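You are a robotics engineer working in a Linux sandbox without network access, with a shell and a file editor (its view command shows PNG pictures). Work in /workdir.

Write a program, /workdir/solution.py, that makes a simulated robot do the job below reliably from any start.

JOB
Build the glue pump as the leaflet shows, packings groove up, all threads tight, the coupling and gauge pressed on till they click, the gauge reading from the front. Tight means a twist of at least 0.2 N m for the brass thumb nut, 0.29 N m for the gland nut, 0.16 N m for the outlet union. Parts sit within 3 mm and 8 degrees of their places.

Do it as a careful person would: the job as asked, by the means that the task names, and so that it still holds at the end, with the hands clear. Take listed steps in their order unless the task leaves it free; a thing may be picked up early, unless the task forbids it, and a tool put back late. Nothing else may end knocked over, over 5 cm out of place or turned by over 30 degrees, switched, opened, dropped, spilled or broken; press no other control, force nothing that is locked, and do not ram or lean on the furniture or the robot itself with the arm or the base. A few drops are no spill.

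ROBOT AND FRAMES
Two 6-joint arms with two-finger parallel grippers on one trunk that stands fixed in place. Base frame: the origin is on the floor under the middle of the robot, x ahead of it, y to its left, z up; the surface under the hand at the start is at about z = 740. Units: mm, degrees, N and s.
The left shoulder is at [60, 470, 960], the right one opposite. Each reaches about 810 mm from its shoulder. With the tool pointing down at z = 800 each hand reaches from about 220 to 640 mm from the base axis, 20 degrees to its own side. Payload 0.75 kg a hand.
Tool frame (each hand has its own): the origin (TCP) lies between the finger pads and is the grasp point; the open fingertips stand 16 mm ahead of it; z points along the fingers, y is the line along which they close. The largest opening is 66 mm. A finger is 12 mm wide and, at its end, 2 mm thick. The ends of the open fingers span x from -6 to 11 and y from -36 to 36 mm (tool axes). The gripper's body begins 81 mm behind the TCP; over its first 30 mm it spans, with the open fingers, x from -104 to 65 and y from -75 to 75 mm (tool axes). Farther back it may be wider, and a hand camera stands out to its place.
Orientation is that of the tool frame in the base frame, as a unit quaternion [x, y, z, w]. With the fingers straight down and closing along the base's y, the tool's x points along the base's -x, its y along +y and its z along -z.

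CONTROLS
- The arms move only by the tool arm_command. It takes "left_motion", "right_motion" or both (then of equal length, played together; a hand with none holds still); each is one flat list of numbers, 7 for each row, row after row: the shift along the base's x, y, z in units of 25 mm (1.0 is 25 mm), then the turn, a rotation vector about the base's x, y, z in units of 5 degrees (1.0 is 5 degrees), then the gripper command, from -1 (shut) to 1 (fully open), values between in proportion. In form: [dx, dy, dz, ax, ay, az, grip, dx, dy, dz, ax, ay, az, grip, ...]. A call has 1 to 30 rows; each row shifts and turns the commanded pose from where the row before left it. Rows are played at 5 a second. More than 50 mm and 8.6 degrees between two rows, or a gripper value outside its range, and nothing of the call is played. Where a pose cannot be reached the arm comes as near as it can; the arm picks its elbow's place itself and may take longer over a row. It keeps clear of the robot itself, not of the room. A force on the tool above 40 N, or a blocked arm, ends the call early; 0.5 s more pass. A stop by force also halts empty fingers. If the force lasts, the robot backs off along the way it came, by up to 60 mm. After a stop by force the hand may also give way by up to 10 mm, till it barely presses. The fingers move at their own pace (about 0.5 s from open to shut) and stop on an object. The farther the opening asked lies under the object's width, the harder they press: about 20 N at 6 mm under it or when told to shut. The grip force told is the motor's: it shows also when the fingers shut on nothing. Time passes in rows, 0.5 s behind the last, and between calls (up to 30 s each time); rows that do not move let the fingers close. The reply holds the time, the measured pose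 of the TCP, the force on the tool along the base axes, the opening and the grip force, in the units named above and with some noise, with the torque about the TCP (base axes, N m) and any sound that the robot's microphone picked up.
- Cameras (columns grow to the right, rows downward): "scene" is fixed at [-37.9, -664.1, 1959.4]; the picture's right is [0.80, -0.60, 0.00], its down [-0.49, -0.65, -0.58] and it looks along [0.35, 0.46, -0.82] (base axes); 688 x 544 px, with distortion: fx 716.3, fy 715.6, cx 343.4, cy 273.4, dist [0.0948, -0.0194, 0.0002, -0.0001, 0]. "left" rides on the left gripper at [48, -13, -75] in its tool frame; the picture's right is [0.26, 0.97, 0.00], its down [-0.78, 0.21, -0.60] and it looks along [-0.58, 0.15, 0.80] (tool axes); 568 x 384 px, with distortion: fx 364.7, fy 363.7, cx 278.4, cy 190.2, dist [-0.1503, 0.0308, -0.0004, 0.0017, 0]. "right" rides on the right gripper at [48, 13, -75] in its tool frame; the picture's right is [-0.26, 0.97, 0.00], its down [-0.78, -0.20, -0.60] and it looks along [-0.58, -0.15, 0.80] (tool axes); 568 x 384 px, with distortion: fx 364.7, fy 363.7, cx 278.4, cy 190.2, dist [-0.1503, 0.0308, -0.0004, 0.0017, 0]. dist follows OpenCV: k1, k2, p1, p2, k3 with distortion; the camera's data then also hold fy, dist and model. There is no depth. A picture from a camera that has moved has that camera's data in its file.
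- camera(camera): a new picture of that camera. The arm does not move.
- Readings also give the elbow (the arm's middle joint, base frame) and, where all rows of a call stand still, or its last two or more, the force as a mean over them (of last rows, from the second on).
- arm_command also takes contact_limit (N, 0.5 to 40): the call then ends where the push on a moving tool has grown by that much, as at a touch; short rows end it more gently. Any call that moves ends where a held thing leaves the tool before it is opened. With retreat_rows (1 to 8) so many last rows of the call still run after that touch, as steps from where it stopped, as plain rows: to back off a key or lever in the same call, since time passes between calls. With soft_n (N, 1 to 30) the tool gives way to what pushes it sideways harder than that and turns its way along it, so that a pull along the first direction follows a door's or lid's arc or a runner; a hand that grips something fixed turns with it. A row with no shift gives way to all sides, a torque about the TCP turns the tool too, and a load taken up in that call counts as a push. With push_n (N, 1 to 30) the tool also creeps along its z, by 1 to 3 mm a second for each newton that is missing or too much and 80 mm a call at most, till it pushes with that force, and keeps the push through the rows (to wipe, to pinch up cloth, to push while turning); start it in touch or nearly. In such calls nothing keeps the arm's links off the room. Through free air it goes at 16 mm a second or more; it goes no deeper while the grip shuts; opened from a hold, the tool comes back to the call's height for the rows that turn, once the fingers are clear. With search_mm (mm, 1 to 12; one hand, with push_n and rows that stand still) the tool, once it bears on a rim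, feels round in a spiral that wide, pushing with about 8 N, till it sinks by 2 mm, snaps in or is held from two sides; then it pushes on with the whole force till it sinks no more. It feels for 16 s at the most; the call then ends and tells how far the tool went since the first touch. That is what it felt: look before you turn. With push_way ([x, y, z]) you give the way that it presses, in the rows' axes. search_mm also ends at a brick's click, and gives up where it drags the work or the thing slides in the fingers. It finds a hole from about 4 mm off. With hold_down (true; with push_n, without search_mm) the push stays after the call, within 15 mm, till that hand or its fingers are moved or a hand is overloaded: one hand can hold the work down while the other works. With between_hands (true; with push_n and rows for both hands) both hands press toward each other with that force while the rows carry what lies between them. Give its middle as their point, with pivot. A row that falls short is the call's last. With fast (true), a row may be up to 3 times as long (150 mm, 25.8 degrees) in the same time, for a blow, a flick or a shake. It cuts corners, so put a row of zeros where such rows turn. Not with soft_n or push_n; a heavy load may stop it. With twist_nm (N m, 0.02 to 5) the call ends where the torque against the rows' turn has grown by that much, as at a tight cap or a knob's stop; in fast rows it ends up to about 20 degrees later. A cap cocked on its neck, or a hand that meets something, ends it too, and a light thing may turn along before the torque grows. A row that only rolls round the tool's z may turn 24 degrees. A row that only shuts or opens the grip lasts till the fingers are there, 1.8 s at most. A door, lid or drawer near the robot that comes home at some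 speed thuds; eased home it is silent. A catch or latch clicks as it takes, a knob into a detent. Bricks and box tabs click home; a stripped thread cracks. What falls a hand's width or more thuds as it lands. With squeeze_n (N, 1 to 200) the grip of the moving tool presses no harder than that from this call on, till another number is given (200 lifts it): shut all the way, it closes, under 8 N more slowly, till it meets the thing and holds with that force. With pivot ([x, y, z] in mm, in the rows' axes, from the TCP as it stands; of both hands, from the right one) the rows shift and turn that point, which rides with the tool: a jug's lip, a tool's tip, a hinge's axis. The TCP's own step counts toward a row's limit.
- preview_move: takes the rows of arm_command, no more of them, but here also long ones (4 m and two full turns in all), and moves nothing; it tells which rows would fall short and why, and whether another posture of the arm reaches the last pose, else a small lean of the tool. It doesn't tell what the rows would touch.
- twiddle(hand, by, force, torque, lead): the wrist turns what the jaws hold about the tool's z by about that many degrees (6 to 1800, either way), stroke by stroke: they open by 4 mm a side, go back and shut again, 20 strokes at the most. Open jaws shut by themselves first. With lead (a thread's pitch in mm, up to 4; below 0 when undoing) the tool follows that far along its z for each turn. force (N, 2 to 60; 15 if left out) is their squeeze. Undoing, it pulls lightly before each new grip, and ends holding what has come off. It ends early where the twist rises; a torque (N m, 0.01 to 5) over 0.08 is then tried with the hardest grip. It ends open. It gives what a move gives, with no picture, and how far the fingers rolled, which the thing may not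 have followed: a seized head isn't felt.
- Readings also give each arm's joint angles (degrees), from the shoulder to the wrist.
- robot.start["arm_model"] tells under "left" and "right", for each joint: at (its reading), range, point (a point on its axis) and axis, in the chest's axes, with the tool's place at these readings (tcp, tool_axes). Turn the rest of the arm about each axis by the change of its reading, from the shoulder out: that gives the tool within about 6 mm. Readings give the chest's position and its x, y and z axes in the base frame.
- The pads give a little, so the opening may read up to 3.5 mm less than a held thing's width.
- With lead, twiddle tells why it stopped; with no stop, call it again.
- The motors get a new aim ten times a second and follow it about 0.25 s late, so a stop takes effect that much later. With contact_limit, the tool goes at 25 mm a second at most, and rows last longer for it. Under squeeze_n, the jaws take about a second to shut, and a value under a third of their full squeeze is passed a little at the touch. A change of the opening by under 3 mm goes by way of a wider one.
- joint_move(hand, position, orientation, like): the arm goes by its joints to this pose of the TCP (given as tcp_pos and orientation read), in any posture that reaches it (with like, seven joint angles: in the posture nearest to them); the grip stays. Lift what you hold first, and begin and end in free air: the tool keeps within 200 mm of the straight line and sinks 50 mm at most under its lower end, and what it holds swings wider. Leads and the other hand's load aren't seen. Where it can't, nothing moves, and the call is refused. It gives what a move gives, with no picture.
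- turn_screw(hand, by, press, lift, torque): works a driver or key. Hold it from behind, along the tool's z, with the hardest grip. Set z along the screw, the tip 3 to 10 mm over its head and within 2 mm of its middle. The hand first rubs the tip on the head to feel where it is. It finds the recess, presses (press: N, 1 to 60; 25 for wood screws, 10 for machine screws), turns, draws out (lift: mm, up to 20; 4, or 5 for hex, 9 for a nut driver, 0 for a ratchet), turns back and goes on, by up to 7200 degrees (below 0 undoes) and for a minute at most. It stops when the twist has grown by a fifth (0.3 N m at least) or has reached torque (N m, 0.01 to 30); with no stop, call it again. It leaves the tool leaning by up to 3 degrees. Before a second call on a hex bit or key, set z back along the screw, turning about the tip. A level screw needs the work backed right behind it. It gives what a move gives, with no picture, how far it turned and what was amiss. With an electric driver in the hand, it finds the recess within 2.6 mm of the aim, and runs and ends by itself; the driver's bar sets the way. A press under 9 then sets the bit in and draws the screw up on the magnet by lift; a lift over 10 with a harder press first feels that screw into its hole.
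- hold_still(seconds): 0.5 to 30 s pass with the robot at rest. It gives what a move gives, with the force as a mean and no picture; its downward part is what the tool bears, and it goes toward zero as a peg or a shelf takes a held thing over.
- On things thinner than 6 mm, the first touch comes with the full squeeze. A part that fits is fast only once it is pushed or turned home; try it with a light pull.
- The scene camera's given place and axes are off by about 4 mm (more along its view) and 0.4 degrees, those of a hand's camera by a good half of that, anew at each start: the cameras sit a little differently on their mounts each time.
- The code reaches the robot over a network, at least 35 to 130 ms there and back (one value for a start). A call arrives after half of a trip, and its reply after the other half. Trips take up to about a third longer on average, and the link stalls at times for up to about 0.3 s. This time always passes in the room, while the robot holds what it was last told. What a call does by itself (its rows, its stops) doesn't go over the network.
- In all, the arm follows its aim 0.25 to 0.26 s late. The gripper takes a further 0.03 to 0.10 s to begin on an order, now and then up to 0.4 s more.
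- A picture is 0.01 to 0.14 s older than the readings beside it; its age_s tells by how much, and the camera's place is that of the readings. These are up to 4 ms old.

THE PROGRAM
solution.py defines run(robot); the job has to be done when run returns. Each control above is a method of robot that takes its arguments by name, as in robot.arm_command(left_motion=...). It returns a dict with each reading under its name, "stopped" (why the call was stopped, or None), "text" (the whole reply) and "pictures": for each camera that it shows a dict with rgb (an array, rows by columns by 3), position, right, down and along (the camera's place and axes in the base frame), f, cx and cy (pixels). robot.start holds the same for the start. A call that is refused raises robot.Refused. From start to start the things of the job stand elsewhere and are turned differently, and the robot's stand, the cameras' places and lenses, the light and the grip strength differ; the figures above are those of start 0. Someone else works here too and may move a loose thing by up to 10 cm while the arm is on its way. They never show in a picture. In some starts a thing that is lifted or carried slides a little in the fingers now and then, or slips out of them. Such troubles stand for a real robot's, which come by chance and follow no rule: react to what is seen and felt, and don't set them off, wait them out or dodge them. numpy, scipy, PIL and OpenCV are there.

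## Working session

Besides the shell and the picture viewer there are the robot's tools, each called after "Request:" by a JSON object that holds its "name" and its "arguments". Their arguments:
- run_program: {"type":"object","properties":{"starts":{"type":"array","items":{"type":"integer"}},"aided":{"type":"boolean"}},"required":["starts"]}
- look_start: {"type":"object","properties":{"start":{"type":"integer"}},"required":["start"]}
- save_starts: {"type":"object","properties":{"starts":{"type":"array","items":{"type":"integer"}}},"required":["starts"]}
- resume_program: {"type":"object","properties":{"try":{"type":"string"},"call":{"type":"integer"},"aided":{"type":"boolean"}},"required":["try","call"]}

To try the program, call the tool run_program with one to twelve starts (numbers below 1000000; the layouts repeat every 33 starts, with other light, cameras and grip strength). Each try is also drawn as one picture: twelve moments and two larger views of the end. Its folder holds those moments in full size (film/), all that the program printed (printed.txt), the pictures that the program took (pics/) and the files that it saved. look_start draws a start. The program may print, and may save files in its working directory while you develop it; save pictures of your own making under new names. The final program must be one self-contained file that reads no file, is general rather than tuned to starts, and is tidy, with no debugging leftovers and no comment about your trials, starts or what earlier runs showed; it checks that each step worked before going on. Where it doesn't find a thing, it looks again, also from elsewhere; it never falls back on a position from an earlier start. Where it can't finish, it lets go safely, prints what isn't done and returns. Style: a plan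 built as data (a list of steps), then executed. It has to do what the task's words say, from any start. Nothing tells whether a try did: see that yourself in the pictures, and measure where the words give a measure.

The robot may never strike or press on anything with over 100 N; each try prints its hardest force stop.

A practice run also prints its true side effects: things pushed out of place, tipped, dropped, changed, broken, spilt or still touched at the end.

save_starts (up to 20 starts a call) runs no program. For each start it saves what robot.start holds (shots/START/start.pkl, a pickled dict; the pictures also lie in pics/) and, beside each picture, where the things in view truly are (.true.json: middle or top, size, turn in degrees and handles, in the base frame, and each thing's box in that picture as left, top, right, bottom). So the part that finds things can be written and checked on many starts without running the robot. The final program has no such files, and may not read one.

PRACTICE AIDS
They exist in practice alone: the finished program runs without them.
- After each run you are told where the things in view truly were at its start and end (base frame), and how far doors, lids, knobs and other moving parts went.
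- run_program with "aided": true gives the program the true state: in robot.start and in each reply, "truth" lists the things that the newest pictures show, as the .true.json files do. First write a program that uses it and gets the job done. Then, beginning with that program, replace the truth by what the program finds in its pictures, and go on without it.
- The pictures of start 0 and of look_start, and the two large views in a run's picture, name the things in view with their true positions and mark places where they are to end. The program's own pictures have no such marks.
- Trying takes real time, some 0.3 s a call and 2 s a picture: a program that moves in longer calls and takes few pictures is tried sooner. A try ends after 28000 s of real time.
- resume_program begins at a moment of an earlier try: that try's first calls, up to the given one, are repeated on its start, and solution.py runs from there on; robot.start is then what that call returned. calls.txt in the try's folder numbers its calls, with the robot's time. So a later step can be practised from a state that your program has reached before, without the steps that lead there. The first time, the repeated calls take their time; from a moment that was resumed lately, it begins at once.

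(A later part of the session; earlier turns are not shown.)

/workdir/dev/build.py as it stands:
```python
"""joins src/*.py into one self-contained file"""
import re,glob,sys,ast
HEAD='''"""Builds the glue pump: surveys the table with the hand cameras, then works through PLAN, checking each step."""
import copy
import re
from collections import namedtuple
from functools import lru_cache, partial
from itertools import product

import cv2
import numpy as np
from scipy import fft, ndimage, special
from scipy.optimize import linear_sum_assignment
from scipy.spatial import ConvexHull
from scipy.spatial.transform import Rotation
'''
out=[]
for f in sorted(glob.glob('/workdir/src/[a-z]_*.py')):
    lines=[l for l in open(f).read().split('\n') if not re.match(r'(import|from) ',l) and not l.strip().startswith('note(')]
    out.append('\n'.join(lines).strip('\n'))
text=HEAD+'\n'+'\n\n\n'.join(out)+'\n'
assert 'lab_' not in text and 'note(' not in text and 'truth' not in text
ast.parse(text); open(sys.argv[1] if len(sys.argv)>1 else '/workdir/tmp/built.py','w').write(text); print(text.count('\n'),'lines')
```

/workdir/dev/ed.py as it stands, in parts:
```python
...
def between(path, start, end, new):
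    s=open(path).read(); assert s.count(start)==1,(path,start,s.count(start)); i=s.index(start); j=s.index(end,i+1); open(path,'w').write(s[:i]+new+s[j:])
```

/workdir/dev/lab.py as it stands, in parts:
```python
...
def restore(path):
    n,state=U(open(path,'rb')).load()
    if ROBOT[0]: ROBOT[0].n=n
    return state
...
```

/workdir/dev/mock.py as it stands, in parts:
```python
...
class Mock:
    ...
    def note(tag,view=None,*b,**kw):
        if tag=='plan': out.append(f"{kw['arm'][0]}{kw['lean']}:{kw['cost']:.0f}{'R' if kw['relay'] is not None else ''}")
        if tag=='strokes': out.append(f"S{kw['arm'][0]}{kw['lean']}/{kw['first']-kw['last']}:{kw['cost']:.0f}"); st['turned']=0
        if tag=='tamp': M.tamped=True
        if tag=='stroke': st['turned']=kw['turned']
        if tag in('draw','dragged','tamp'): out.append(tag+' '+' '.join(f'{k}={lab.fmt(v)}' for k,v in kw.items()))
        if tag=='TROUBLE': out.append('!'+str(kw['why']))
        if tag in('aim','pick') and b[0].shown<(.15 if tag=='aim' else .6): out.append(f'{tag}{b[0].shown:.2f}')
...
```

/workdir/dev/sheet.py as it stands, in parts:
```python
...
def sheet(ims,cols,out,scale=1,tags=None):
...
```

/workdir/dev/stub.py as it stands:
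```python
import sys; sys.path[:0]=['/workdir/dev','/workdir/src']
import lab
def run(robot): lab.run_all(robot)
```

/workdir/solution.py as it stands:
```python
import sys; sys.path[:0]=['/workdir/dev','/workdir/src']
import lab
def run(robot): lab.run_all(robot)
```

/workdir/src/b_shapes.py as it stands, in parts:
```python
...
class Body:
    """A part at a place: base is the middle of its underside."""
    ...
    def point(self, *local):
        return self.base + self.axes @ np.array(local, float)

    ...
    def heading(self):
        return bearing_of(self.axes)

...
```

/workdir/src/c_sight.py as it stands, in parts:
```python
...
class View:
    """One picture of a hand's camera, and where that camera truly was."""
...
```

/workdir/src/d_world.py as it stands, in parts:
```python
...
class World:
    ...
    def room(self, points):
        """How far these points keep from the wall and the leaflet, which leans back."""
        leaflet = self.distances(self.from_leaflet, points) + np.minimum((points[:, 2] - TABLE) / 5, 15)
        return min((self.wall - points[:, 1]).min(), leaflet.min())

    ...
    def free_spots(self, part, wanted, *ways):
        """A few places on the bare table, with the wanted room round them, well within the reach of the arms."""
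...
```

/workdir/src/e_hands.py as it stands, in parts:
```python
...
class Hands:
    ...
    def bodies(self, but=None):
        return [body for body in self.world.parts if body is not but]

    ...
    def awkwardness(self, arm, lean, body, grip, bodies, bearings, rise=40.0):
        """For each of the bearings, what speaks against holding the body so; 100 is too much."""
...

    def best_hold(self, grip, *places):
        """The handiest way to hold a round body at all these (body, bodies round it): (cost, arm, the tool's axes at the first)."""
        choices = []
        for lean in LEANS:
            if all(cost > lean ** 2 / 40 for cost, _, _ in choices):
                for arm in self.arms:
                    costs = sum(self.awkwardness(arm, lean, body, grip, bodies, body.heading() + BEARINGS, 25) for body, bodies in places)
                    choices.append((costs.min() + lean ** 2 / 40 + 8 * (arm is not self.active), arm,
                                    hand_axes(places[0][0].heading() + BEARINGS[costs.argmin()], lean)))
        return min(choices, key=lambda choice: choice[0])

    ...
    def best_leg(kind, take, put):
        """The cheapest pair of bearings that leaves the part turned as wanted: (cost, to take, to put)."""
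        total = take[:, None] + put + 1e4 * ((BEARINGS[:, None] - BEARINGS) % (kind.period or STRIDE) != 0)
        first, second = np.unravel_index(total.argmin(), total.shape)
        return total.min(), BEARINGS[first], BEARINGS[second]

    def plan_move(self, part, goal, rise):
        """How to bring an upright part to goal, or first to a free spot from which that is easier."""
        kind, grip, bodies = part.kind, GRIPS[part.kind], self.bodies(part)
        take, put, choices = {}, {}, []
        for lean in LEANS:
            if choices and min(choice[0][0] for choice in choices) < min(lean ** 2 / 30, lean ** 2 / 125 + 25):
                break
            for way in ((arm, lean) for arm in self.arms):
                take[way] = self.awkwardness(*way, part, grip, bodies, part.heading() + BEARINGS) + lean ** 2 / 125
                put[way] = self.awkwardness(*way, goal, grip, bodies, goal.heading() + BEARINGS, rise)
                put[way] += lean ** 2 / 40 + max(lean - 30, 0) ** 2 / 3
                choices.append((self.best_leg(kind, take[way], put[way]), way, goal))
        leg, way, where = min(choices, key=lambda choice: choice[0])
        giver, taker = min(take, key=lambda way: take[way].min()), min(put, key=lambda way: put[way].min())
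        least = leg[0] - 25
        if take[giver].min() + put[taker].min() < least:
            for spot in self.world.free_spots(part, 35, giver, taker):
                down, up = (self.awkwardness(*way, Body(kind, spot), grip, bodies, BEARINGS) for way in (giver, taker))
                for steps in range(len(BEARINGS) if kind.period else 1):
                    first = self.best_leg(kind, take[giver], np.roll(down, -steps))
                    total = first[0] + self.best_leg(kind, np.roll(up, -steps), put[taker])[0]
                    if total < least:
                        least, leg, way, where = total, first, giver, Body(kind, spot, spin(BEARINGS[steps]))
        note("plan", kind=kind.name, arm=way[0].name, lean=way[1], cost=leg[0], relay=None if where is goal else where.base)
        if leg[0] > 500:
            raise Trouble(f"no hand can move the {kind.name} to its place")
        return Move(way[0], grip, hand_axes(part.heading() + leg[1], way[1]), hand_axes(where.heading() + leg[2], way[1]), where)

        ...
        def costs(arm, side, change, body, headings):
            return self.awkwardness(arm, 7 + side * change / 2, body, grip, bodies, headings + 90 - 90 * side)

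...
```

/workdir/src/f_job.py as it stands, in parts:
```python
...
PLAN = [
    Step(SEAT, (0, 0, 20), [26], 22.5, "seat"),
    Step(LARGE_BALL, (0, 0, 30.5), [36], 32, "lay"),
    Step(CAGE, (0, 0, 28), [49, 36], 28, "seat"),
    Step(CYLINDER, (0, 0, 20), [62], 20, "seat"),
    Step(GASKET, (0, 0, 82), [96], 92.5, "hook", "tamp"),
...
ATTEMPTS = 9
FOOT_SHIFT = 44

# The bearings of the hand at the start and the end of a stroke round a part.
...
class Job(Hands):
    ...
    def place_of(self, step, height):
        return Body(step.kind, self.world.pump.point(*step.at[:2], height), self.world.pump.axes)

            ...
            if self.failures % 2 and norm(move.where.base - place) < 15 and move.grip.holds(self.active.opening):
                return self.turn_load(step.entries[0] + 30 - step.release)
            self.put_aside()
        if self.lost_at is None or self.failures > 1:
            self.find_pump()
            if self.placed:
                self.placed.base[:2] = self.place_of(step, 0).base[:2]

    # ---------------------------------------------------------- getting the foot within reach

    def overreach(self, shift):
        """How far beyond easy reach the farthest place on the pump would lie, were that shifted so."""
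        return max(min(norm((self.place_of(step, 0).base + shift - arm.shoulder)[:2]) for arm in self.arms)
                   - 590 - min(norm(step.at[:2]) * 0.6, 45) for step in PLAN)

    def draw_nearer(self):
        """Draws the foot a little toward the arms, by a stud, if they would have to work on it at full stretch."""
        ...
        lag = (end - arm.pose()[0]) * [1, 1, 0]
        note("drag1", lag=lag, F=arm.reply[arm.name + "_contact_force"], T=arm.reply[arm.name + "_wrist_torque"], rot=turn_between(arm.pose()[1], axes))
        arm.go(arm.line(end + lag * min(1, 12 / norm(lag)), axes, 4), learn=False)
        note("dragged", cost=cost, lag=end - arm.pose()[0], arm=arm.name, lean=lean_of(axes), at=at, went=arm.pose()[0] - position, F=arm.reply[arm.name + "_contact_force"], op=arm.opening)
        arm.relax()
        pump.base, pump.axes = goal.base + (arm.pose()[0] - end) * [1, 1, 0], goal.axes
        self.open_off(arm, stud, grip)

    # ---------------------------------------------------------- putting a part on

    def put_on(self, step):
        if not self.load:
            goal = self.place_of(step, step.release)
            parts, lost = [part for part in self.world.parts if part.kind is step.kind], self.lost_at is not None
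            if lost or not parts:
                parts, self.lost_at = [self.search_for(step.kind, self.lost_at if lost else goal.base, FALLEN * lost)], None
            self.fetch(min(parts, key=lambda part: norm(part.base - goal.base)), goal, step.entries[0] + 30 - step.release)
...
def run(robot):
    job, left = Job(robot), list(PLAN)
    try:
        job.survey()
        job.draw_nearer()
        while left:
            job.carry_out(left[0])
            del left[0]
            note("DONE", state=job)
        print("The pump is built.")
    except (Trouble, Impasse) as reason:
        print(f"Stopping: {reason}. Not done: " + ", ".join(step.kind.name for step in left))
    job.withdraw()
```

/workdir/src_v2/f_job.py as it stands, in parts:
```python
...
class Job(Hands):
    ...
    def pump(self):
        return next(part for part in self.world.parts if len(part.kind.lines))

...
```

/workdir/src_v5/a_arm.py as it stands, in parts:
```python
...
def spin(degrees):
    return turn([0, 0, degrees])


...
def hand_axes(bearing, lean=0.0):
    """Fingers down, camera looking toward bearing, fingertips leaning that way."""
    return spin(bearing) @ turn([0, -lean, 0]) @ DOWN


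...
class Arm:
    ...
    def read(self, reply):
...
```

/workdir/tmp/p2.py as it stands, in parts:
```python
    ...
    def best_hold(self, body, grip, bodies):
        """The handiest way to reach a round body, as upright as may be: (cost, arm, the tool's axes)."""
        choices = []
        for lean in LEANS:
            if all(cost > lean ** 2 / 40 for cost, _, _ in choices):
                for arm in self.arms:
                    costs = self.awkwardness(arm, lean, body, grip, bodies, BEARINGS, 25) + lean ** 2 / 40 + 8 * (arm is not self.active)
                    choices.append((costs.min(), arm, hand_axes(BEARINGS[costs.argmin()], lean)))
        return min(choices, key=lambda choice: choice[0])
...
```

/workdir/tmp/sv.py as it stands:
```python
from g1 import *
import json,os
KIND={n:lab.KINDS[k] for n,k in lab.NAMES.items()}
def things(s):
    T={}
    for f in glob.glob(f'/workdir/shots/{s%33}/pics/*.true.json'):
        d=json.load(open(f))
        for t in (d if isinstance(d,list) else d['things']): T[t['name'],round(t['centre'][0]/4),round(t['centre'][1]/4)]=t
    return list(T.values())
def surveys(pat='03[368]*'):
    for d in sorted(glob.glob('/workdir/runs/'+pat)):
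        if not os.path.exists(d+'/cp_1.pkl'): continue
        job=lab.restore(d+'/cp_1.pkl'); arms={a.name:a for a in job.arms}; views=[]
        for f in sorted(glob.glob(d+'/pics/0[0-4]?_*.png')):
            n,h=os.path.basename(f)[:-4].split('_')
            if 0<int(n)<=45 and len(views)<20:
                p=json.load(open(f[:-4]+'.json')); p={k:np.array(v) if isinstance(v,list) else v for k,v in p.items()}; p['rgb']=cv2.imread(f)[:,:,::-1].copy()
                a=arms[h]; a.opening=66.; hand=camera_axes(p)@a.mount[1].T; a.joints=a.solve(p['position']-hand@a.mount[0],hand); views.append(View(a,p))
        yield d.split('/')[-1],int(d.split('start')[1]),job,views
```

```bash
cd /workdir; cat > tmp/g15.py <<'E'
from sv import *
job=lab.restore('runs/038_start23/cp_17.pkl'); w=job.world
for p in w.parts: print(p.kind.name,p.base,round(p.heading()))
print(w.pump.point(*NIPPLE_AT), w.wall)
for t in things(23): print(t['name'],t['centre'],t['yaw'])
g=[p for p in w.parts if p.kind is GAUGE][0]; print('room',w.room(g.base[None]),w.room(np.array([[492,-228,740.]])))
goal=job.place_of(PLAN[-1],30)
for arm in job.arms:
  for lean in LEANS[:6]:
    print(arm.name,lean,'take',job.awkwardness(arm,lean,g,GRIPS[GAUGE],job.bodies(g),BEARINGS).min().round(),'put',job.awkwardness(arm,lean,goal,GRIPS[GAUGE],job.bodies(g),BEARINGS,38).min().round())
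import cv2
im=np.dstack([w.bare*120,(w.from_leaflet<0)*200,(w.from_clutter<0)*200]).astype(np.uint8)[::-1,::-1]
im=cv2.resize(im,None,fx=4,fy=4,interpolation=cv2.INTER_NEAREST); sheet([im,cv2.resize(cv2.imread('shots/23/pics/000_scene.png'),(760,600))],2,'tmp/a.jpg')
E
python3 tmp/g15.py
```

```text
pump foot [355.7  26.5 740.3] -85
gauge [ 491.9 -226.9  740.0] 78
[357.9 123.8 740.3] 660.0
pump foot [372.0, 23.0, 800.0] -86.0
ceramic valve seat [241.0, 339.0, 748.0] -85.0
large steel ball [234.0, 402.0, 749.0] -85.0
brass ball cage [249.0, 134.0, 757.0] 3.0
pump cylinder [441.0, 198.0, 778.0] 79.0
orange gasket [405.0, 331.0, 744.0] 173.0
pump piston [312.0, 389.0, 790.0] 123.0
top casting [584.0, 383.0, 761.0] -140.0
support ring [407.0, -202.0, 744.0] -104.0
blue packing [423.0, -138.0, 744.0] 28.0
white packing [220.0, -217.0, 744.0] -90.0
blue packing [278.0, -285.0, 744.0] -128.0
small steel ball [326.0, 250.0, 747.0] -2.0
brass thumb nut [264.0, -83.0, 747.0] -75.0
brass thumb nut [231.0, -136.0, 747.0] -128.0
brass thumb nut [467.0, -414.0, 747.0] 173.0
room 114.19137353952911 114.51647195410308
left 0 take 1000.0 put 2.0
left 8 take 1000.0 put 3.0
left -12 take 1000.0 put 3.0
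left 15 take 1000.0 put 4.0
left 22 take 1000.0 put 5.0
left 29 take 1000.0 put 5.0
right 0 take 1.0 put 1000.0
right 8 take 1.0 put 1000.0
right -12 take 3.0 put 1000.0
right 15 take 0.0 put 1000.0
right 22 take 4.0 put 1000.0
right 29 take 6.0 put 1000.0
```

View /workdir/tmp/a.jpg

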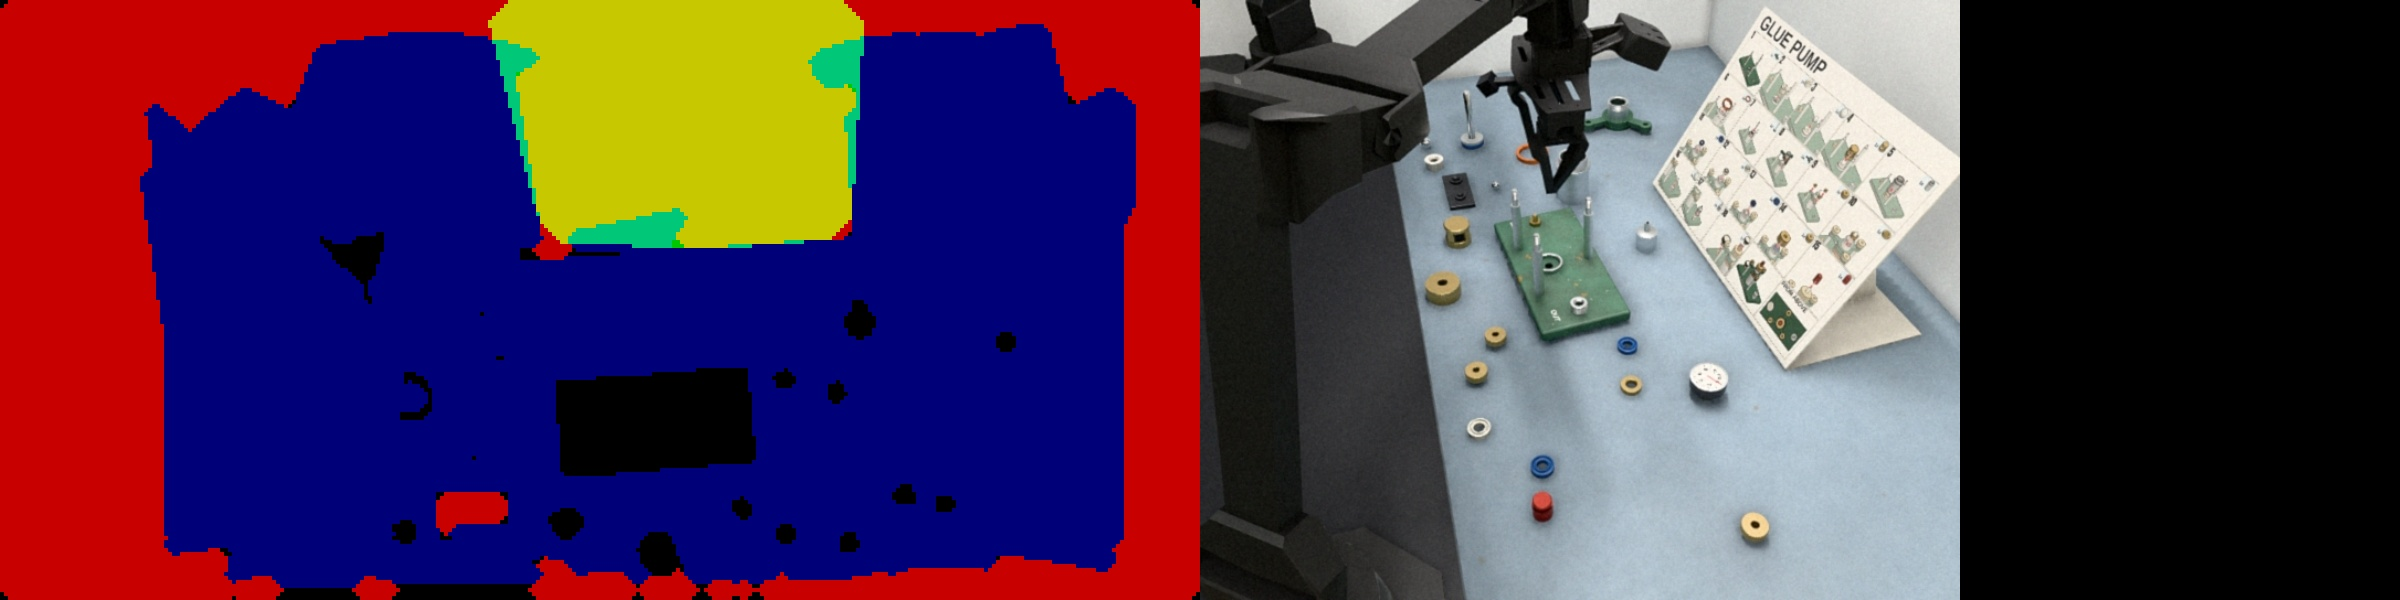

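```bash
cd /workdir; python3 - <<'E'
import sys; sys.path.insert(0,'dev'); from ed import *
between(H,'''        giver, taker = min(take''','''        note("plan"''','''        least = leg[0] - 25
        for leans in product((-90, 22, 36), repeat=2):
            giver, taker = (min(costs, key=lambda way: costs[way].min() + 1e4 * (way[1] < lean)) for costs, lean in zip((take, put), leans))
            if take[giver].min() + put[taker].min() + 30 * (max(leans) > 0) > least:
                continue
            for spot in self.world.free_spots(part, 35, giver, taker):
                down, up = (self.awkwardness(*way, Body(kind, spot), grip, bodies, BEARINGS) for way in (giver, taker))
                for steps in range(len(BEARINGS) if kind.period else 1):
                    first = self.best_leg(kind, take[giver], np.roll(down, -steps))
                    total = first[0] + self.best_leg(kind, np.roll(up, -steps), put[taker])[0]
                    if total < least:
                        least, leg, way, where = total, first, giver, Body(kind, spot, spin(BEARINGS[steps]))
''')
sub(H,'''    def best_hold(self, grip, *places):
        """The handiest way to hold a round body at all these (body, bodies round it): (cost, arm, the tool's axes at the first)."""''','''    def best_hold(self, grip, body, bodies):
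        """The handiest way to hold a round body: (cost, arm, the tool's axes)."""''')
sub(H,'''                    costs = sum(self.awkwardness(arm, lean, body, grip, bodies, body.heading() + BEARINGS, 25) for body, bodies in places)
                    choices.append((costs.min() + lean ** 2 / 40 + 8 * (arm is not self.active), arm,
                                    hand_axes(places[0][0].heading() + BEARINGS[costs.argmin()], lean)))''','''                    costs = self.awkwardness(arm, lean, body, grip, bodies, BEARINGS, 25) + lean ** 2 / 40 + 8 * (arm is not self.active)
                    choices.append((costs.min(), arm, hand_axes(BEARINGS[costs.argmin()], lean)))''')
s=open(J).read(); a=s.index('    # ---------------------------------------------------------- getting the foot within reach'); b=s.index('    # ---------------------------------------------------------- putting a part on')
open('tmp/drag_code.txt','w').write(s[a:b]); s=s[:a]+s[b:]; s=s.replace('        job.draw_nearer()\n','').replace('FOOT_SHIFT = 44\n',''); open(J,'w').write(s)
E
cat > tmp/g16.py <<'E'
from sv import *
import builtins; builtins.note=lambda *a,**k:print(a[0],k)
job=lab.restore('runs/038_start23/cp_17.pkl'); w=job.world
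g=[p for p in w.parts if p.kind is GAUGE][0]; goal=job.place_of(PLAN[-1],30); job.setbacks=[]
for _ in range(3):
    t0=time.time(); m=job.plan_move(g,goal,38); print(time.time()-t0)
    if m.where is goal: break
    g.base,g.axes=m.where.base,m.where.axes
E
python3 tmp/g16.py; cat dev/mock.py | head -120
```

```text
plan {'kind': 'gauge', 'arm': 'right', 'lean': 0, 'cost': np.float64(2.189707905372199), 'relay': array([ 290.0, -150.0,  740.0])}
3.7321834564208984
plan {'kind': 'gauge', 'arm': 'left', 'lean': 29, 'cost': np.float64(83.77575507290928), 'relay': None}
2.8740036487579346
"""offline dry run of the planner: no contacts, no vision"""
import sys,pickle,json,glob,time,os,builtins; sys.path[:0]=['/workdir/dev','/workdir/src']
import lab; from f_job import *
import f_job,c_sight,e_hands,a_arm
KIND={n:lab.KINDS[k] for n,k in lab.NAMES.items()}
def things(s):
    T={}
    for f in glob.glob(f'/workdir/shots/{s}/pics/*.true.json'):
        d=json.load(open(f))
        for t in (d if isinstance(d,list) else d['things']): T[t['name'],round(t['centre'][0]/4),round(t['centre'][1]/4)]=t
    return list(T.values())
class Mock:
    class Refused(Exception): pass
    def __init__(s,n):
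        s.start=pickle.load(open(f'/workdir/shots/{n}/start.pkl','rb')); s.start.setdefault('text',''); s.k={h:Arm(s,h,[]) for h in('left','right')}
        s.q={h:a.joints.copy() for h,a in s.k.items()}; s.c={h:a.forward(a.joints)[:2] for h,a in s.k.items()}; s.a=dict(s.q); s.op={h:66. for h in s.k}; s.t=0; s.n=0; s.job=None; s.worst={}
    def reply(s,text=''):
        r=dict(stopped=None,text=text,clock=round(s.t))
        for h,a in s.k.items():
            p,R,_=a.forward(s.q[h]); r.update({h+'_tcp_pos':p,h+'_orientation':Rotation.from_matrix(R).as_quat(),h+'_joint angles':np.insert(s.q[h],2,0).tolist(),h+'_opening':s.op[h],h+'_contact_force':np.zeros(3),h+'_wrist_torque':np.zeros(3),h+'_finger_force':0})
        return r
    def move(s,h):
        a=s.k[h]; s.a[h]=a.inverse(*s.c[h],s.a[h]); sh=a.shares(s.q[h]); c=s.a[h]-sh[0]*a.SAG; s.q[h]=np.clip(s.q[h],c-sh[1]*a.FRICTION,c+sh[1]*a.FRICTION)
        s.bad('limit',-np.minimum(s.a[h]-a.limits[:,0],a.limits[:,1]-s.a[h]).min()); s.bad('body',into_body(a,s.q[h]).min(0).max()-3)
        if s.job and s.job.world.parts:
            p,R,_=a.forward(s.q[h]); P=p+hand_points(s.op[h],a.side)@R.T; W=s.job.world; x,y,r,top=pillars_of(s.job.bodies()).T[:,:,None]
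            far=(np.hypot(x-p[0],y-p[1])>35)[:,0]
            s.bad('hit',-np.maximum(np.hypot(P[:,0]-x,P[:,1]-y)-r,P[:,2]-top)[far].min()+2)
            s.bad('wall',P[:,1].max()-W.wall+5); s.bad('leaflet',-(W.distances(W.from_leaflet,P)+np.minimum((P[:,2]-TABLE)/5,40))[P[:,2]<1010].min(initial=99)); s.bad('table',TABLE-P[:,2].min())
    def bad(s,k,v):
        if v>0: s.worst[k]=max(s.worst.get(k,0),round(v))
    def arm_command(s,left_motion=None,right_motion=None,fast=False,**kw):
        h='left' if left_motion else 'right'; rows=np.reshape(left_motion or right_motion,(-1,7)); s.n+=1; m=3 if fast else 1
        assert len(rows)<=30
        if (norm(rows[:,:3],axis=1)*25>50*m).any() or (norm(rows[:,3:6],axis=1)*5>8.6*m).any(): print('LONG',np.round(norm(rows[:,:3],axis=1)*25),np.round(norm(rows[:,3:6],axis=1)*5,1),[f.name for f in __import__('traceback').extract_stack()][-7:],np.round(s.q[h]),np.round(s.job.active.aim)); raise s.Refused('row too long')
        for r in rows:
            p,R=s.c[h]; s.c[h]=(p+r[:3]*25,turn(r[3:6]*5)@R); s.op[h]=(r[6]+1)*33 or s.width; s.move(h); s.t+=.2
        s.t+=.6; r=s.reply()
        if 'twist_nm' in kw and s.job.turned>360*s.step.thread[0]-100: r['stopped']='the torque grew'
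        return r
    def joint_move(s,hand,position,orientation,like):
        s.c[hand]=np.array(position),Rotation.from_quat(orientation).as_matrix(); s.move(hand); s.t+=1; return s.reply()
    def hold_still(s,seconds): return s.reply()
    def camera(s,camera):
        a=s.k[camera]; p,R,_=a.forward(s.q[camera]); C=R@a.mount[1]; s.pics+=1
        return dict(pictures={camera:dict(s.start['pictures'][camera],position=p+R@a.mount[0],right=C[:,0],down=C[:,1],along=C[:,2])})
    pics=0; width=20; tamped=False
def fit(self,guess,others=(),*a,near=None,**kw):
    b=Body(guess.kind,guess.base,guess.axes); kw.update(dict(zip(['reach','doubt'],a))); b.evidence=50; b.support=.1 if guess.kind in SUNKEN and kw.get('doubt',[0])[0]==.7 else .7 if guess.kind is GASKET and guess.tilt()>15 and not ROB[0].tamped else .6-(1e-3*min(abs(wrap(guess.heading()-p.heading())) for p in ([q for q in ROB[0].job.world.parts if q.kind is CASTING] or [ROB[0].job.in_world(ROB[0].job.load.held,self.at,self.hand)])) if guess.kind is CASTING else 0); b.shown=self.edges(b,others,8,near)[3] if kw.get('doubt',[0])[0]!=.7 or guess.base[2]<TABLE+ROB[0].step.at[2]+1 else 0; return b
ROB=[None]; PUSH=Arm.push
View.fit=fit; View.plate_near=lambda s,p:p; World.find_heading=staticmethod(lambda *a:None)
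View.needle=lambda self,g:np.arange(360)==int(NEEDLE+heading(g.axes[:,0]))%360
Arm.twist=lambda s:1.; Grip.holds=lambda s,o:True; Arm.is_empty=lambda s:False
def survey(job):
    M=job.robot; W=job.world; T=things(M.layout); rng=np.random.default_rng(M.layout)
    for a in job.arms: a.regain_aim(); a.go(a.swing(*job.listed_pose(a,*PARK))); job.look(a)
    for t in T:
        k=KIND.get(t['name'])
        if k:
            ax=spin(t['yaw']); b=np.r_[t['centre'][:2],TABLE]-(ax@[0,13,0] if k is FOOT else 0)
            if sum(p.kind is k for p in W.parts)<LOOSE.get(k,1) and all(norm(p.base-b)>10 for p in W.parts): W.parts.append(Body(k,b,ax))
    for k,c in LOOSE.items():
        while sum(p.kind is k for p in W.parts)<c:
            b=np.r_[rng.uniform(230,540),rng.uniform(-400,550),TABLE]
            if all(norm(p.base-b)>p.kind.radius+k.radius+35 for p in W.parts): W.parts.append(Body(k,b,spin(rng.uniform(0,360))))
    W.pump=next(p for p in W.parts if p.kind is FOOT)
    W.marked=W.bare; W.surveyed=W.pump.base.copy(),W.pump.axes
    W.wall=max(max(p.base[1] for p in W.parts)+70,600); F=W.pump.base; leaf=(W.GRID[...,0]>max(F[0]+170,575))&(abs(W.GRID[...,1]-F[1])<150)
    for p in W.parts: leaf&=norm(W.GRID-p.base,axis=2)>70
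    W.from_leaflet=(ndimage.distance_transform_edt(~leaf)-ndimage.distance_transform_edt(leaf))*5; W.from_clutter=W.from_leaflet*0+99
Job.survey=survey
def dry(n,verbose):
    M=ROB[0]=Mock(n); M.layout=n; job=M.job=Job(M); out=[]; st={'turned':0}
    def note(tag,view=None,*b,**kw):
        if tag=='plan': out.append(f"{kw['arm'][0]}{kw['lean']}:{kw['cost']:.0f}{'R' if kw['relay'] is not None else ''}")
        if tag=='strokes': out.append(f"S{kw['arm'][0]}{kw['lean']}/{kw['first']-kw['last']}:{kw['cost']:.0f}"); st['turned']=0
        if tag=='tamp': M.tamped=True
        if tag=='stroke': st['turned']=kw['turned']
        if tag in('draw','dragged','tamp'): out.append(tag+' '+' '.join(f'{k}={lab.fmt(v)}' for k,v in kw.items()))
        if tag=='TROUBLE': out.append('!'+str(kw['why']))
        if tag in('aim','pick') and b[0].shown<(.15 if tag=='aim' else .6): out.append(f'{tag}{b[0].shown:.2f}')
    builtins.note=note; Arm.push=lambda s,*a:s.heard.append('snap') if job.placed else PUSH(s,*a)
    job.survey(); t0=time.time(); line=[]; M.worst={}; M.step=PLAN[0]; M.width=13; line.append(' '.join(out)+str(M.worst))
    for step in PLAN:
        M.worst={}; M.step=step; out.clear(); M.tamped=False; M.width=GRIPS[step.kind].width
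        try: job.carry_out(step)
        except Impasse as t: out.append('FAIL '+str(t)); job.load=job.placed=None; job.world.pump.kind=pump_of([*job.world.pump.kind.pieces,(step.kind,step.at)])
        line.append(step.kind.name.split()[-1][:4]+' '+' '.join(out)+(str(M.worst).replace("'",'').replace(' ','') if M.worst else ''))
    print(n,f't={M.t:.0f} calls={M.n} pics={M.pics} cpu={time.time()-t0:.0f} |',' | '.join(line),flush=True)
if __name__=='__main__':
    builtins.print_=print; f_job.print=lambda *a:None
    for n in sys.argv[1:]: dry(int(n),1)
```

```bash
cd /workdir/tmp/m; export OMP_NUM_THREADS=1; (python3 /workdir/dev/mock.py 5 10 > ../o0.txt 2>&1 & python3 /workdir/dev/mock.py 14 23 > ../o1.txt 2>&1; wait); cat ../o0.txt ../o1.txt | cut -c1-2500 | sed 's/\(![^!|]*\)\1\+/\1 (rep) /g'; cd /workdir; python3 - <<'E'
import sys; sys.path[:0]=['tmp']
from sv import *
for s in range(33):
    t=[t for t in things(s) if t['name']=='pump foot'][0]; ax=spin(t['yaw']); b=np.r_[t['centre'][:2],740]-ax@[0,13,0]
    d=lambda p:min(norm((b+ax@p)[:2]-[60,y]) for y in (470,-470))
    print(s,b[:2].round(),t['yaw'],'mid %.0f'%d([0,0,0]),'nuts',[round(d(c)) for c in CORNERS],'boss %.0f nip %.0f'%(d(BOSS_AT),d(NIPPLE_AT)))
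E
```

```text
Still running in the background as job /tmp/bash_jobs.1000/59fed11f0261 (pid 14303).
```

```bash
cd /workdir; J=/tmp/bash_jobs.1000/59fed11f0261; cat $J/rc 2>/dev/null; cat $J/stdout | cut -c1-2600; cat $J/stderr | tail; ps aux | grep mock | head; cat tmp/o0.txt tmp/o1.txt | cut -c1-1800
```

```text
agent    14465  0.0  0.0   4320  2684 ?        S    07:48   0:00 grep mock
5 t=5655 calls=2248 pics=655 cpu=1029 | {} | seat l57:606 !no hand can move the valve seat to its place r50:80R r15:2R l8:1R l0:0R l0:0R l0:0R l0:0R l0:0R l0:0R l0:0R l0:0R l0:0R !the valve seat could not be picked up l57:605 !no hand can move the valve seat to its place r50:79R r15:2R l57:605 !no hand can move the valve seat to its place r50:80R l57:608 !no hand can move the valve seat to its place r57:698 !no hand can move the valve seat to its place r29:35R l57:608 !no hand can move the valve seat to its place r29:39R r0:4R l57:606 !no hand can move the valve seat to its place r29:39R l57:612 !no hand can move the valve seat to its place FAIL 9 attempts at the valve seat failed | ball l43:458 l43:450 | cage l29:162{hit:3} | cyli l36:79 | gask l36:73 tamp arm=left lean=35.30 out=[-1.0  0.0  0.0] top=[-21.1   0.0   7.6] stroke=[-3.0  0.0 -8.6] went=[-3.0  0.0 -8.6] F=[0.0 0.0 0.0] !it is not to be seen in its place l36:73 !it is not to be seen in its place l36:73 !it is not to be seen in its place l36:73 !it is not to be seen in its place l36:73 !it is not to be seen in its place l36:73 !it is not to be seen in its place l36:73 !it is not to be seen in its place l36:73 !it is not to be seen in its place l36:73 !it is not to be seen in its place FAIL 9 attempts at the gasket failed | pist l36:81 | cast l36:108 | nut r43:131R l43:261 Sl0/180:1017 !no hand gets round it Sl0/180:1017 !no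 hand gets round it Sl0/180:1017 !no hand gets round it Sl0/180:1017 !no hand gets round it Sl0/180:1017 !no hand gets round it Sl0/180:1017 !no hand gets round it Sl0/180:1017 !no hand gets round it Sl0/180:1017 !no hand gets round it Sl0/180:1017 !no hand gets round it FAIL 9 attempts at the thumb nut failed | nut l57:99R l22:27 Sl29/80:70 !it is not to be seen in its place l29:52 Sl29/80
14 t=4867 calls=1824 pics=532 cpu=923 | {} | seat l0:0R l57:592 !no hand can move the valve seat to its place l57:1584 !no hand can move the valve seat to its place l57:1584 !no hand can move the valve seat to its place r43:121R l57:602 !no hand can move the valve seat to its place r43:133R l57:602 !no hand can move the valve seat to its place r43:141R r0:4R l57:601 !no hand can move the valve seat to its place r43:141R r8:7R l57:601 !no hand can move the valve seat to its place r43:143R r15:19R l57:601 !no hand can move the valve seat to its place r43:143R r0:19R l8:1R l0:0R l0:0R l0:0R l0:0R l0:0R l0:0R l0:0R l0:0R l0:0R !the valve seat could not be picked up FAIL 9 attempts at the valve seat failed | ball l-12:7R l-12:7R r36:212 | cage l29:161{hit:4} | cyli l36:77 | gask l36:72 tamp arm=left lean=35.30 out=[-1.0  0.0  0.0] top=[-21.1   0.0   7.6] stroke=[-3.0  0.0 -8.6] went=[-3.0 -0.0 -8.6] F=[0.0 0.0 0.0] !it is not to be seen in its place FAIL the gasket was not found | pist l36:102 | cast l36:160 | nut l43:229 Sl0/180:1017 !no hand gets round it Sl0/180:1017 !no hand gets round it Sl0/180:1017 !no hand gets round it Sl0/180:1017 !no hand gets round it Sl0/180:1017 !no hand gets round it Sl0/180:1017 !no hand gets round it Sl0/180:1017 !no hand gets round it Sl0/180:1017 !no hand gets round it Sl0/180:1017 !no hand gets round it FAIL 9 attempts at the thumb nut failed | nut l57:87R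 l22:23 Sl29/90:70 !it is not to be seen in its place l22:27 Sl29/90:70 !it is not to be seen in its place l22:27 Sl29/90:70 !it is not to be seen in its place l22:27 Sl29/90:70 !it is not to be seen in its place l22:27 Sl29/90:70 !it is not to be seen in its place l22:27 Sl29/90:70 !it is not to be seen in its place l22:27 Sl29/80:71 !it is not to be seen in its place l22:27 Sl29/80:71 
```

```bash
cd /workdir; kill -- -$(cat /tmp/bash_jobs.1000/59fed11f0261/pid); python3 - <<'E'
import sys; sys.path.insert(0,'dev'); from ed import *
sub(H,'''self.best_leg(kind, np.roll(up, -steps), put[taker])[0]
''','''self.best_leg(kind, np.roll(up, -steps), put[taker])[0] + taker[1] ** 2 / 125
''')
sub('dev/mock.py','View.fit=fit;','View.fit=fit; View.has_colour=lambda *a:True; f_job.ATTEMPTS=2;')
E
cd tmp/m; export OMP_NUM_THREADS=1; (timeout 200 python3 /workdir/dev/mock.py 3 > ../o0.txt 2>&1 & timeout 200 python3 /workdir/dev/mock.py 23 > ../o1.txt 2>&1; wait); cat ../o0.txt ../o1.txt | cut -c1-1500; cd /workdir; cat > tmp/far.py <<'E'
from sv import *
for s in range(33):
    t=[t for t in things(s) if t['name']=='pump foot'][0]; ax=spin(t['yaw']); b=np.r_[t['centre'][:2],740]-ax@[0,13,0]
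    d=lambda p:min(norm((b+ax@p)[:2]-[60,y]) for y in (470,-470))
    print(s,b[:2].round(),t['yaw'],'mid %.0f'%d([0,0,0]),'nuts',[round(d(c)) for c in CORNERS],'boss %.0f nip %.0f'%(d(BOSS_AT),d(NIPPLE_AT)))
E
timeout 60 python3 tmp/far.py
```

```text
3 t=1687 calls=924 pics=84 cpu=173 | {} | seat l8:53{hit:5} | ball l8:6 l8:6 | cage l-12:30 | cyli l8:8 | gask l0:5 tamp arm=left lean=6.93 out=[-1.0  0.0  0.0] top=[-21.1   0.0   7.6] stroke=[-3.0  0.0 -8.6] went=[-3.1 -0.1 -8.6] F=[0.0 0.0 0.0] | pist l15:12 | cast l15:11 | nut r29:16R l15:14 Sl15/110:58{hit:3} | nut r0:24R l0:0 Sl0/180:18 | nut r15:21 Sr22/90:56 | ring l15:9 | pack r0:0R l15:9 | pack r0:0R l15:9 | pack r0:0R l15:9 | nut r8:1R l15:9 Sl15/120:40 | coup r0:0R l15:9 Sl15/120:45 | ball r22:24 r22:24 | unio l0:1R r22:28 Sr29/50:120 | gaug r8:1R l0:3 Sl-12/80:45
23 t=1386 calls=719 pics=76 cpu=147 | {} | seat l8:55{hit:4} | ball l-12:15 l-12:16 | cage l8:13{hit:1} | cyli l8:3 | gask l0:1 tamp arm=left lean=6.89 out=[-1.0  0.0  0.0] top=[-21.1   0.0   7.6] stroke=[-3.0  0.0 -8.6] went=[-3.1 -0.1 -8.6] F=[0.0 0.0 0.0] | pist l8:6 | cast l15:9 | nut r22:31 Sl8/120:58{hit:0} | nut r22:24 Sl0/180:27 | nut r0:2 Sr0/180:19 | ring r15:17 | pack r15:15 | pack r15:19 | pack r15:19 | nut r15:20 Sl0/180:37 | coup r15:20 Sl0/180:42 | ball l36:80R r0:2 | unio l22:33R r0:2 Sr-12/90:41 | gaug l0:2 Sl-12/100:41
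0 [433.0   0.0] 23.0 mid 600 nuts [544, 542, 632] boss 624 nip 523
1 [432.0  97.0] -94.0 mid 527 nuts [572, 472, 541] boss 601 nip 477
2 [420.0 141.0] -126.0 mid 488 nuts [546, 456, 468] boss 518 nip 497
3 [432.0  55.0] -73.0 mid 557 nuts [584, 499, 590] boss 598 nip 476
4 [421.0 169.0] -91.0 mid 470 nuts [516, 416, 482] boss 543 nip 425
5 [551.0  11.0] -87.0 mid 672 nuts [713, 616, 633] boss 636 nip 614
6 [456.0  79.0] 158.0 mid 556 nuts [581, 593, 499] boss 473 nip 650
7 [401.0  87.0] -95.0 mid 513 nuts [556, 457, 529] boss 573 nip 460
8 [469.0 189.0] 154.0 mid 496 nuts [508, 543, 443] boss 402 nip 593
9 [429.0 139.0] 176.0 mid 496 nuts [533, 520, 438] boss 430 nip 580
10 [504.0 -43.0] -1.0 mid 616 nuts [636, 560, 633] boss 694 nip 559
11 [471.0  87.0] -75.0 mid 562 nuts [595, 504, 592] boss 645 nip 489
12 [406.0 135.0] -91.0 mid 481 nuts [525, 426, 498] boss 559 nip 430
13 [407.0 116.0] -102.0 mid 496 nuts [545, 445, 503] boss 563 nip 459
14 [539.0  -0.0] -85.0 mid 671 nuts [710, 614, 617] boss 622 nip 608
15 [432.0  51.0] -99.0 mid 560 nuts [606, 507, 573] boss 560 nip 513
16 [501.0 -41.0] 88.0 mid 615 nuts [576, 601, 660] boss 600 nip 541
17 [459.0 129.0] -90.0 mid 525 nuts [570, 471, 538] boss 599 nip 476
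18 [435.0  96.0] 90.0 mid 530 nuts [490, 586, 518] boss 458 nip 594
19 [384.0 100.0] -91.0 mid 492 nuts [532, 435, 512] boss 573 nip 433
20 [439.0  83.0] -158.0 mid 542 nuts [596, 537, 497] boss 522 nip 594
21 [440.0 133.0] -178.0 mid 508 nuts [549, 527, 451] boss 450 nip 588
22 [422.0 110.0] -97.0 mid 511 nuts [558, 458, 522] boss 583 nip 467
23 [359.0  22.0] -86.0 mid 539 nuts [570, 481, 518] boss 506 nip 463
24 [499.0 100.0] -87.0 mid 574 nuts [618, 519, 590] boss 651 nip 521
25 [466.0 163.0] 68.0 mid 509 nuts [453, 552, 527] boss 483 nip 533
26 [462.0 106.0] -74.0 mid 542 nuts [574, 484, 571] boss 631 nip 469
27 [360.0 111.0] -91.0 mid 468 nuts [508, 411, 490] boss 551 nip 407
28 [455.0  15.0] -86.0 mid 602 nuts [639, 545, 569] boss 566 nip 535
29 [418.0  64.0] 20.0 mid 542 nuts [488, 553, 588] boss 576 nip 505
30 [452.0  63.0] 18.0 mid 565 nuts [514, 572, 614] boss 606 nip 521
31 [469.0  14.0] -90.0 mid 613 nuts [653, 556, 577] boss 570 nip 552
32 [431.0 151.0] -100.0 mid 489 nuts [540, 440, 493] boss 553 nip 457
```

```bash
cd /workdir; rm -rf src_v6; cp -r src src_v6; cp dev/stub.py solution.py; python3 dev/build.py
```

```text
2119 lines
```

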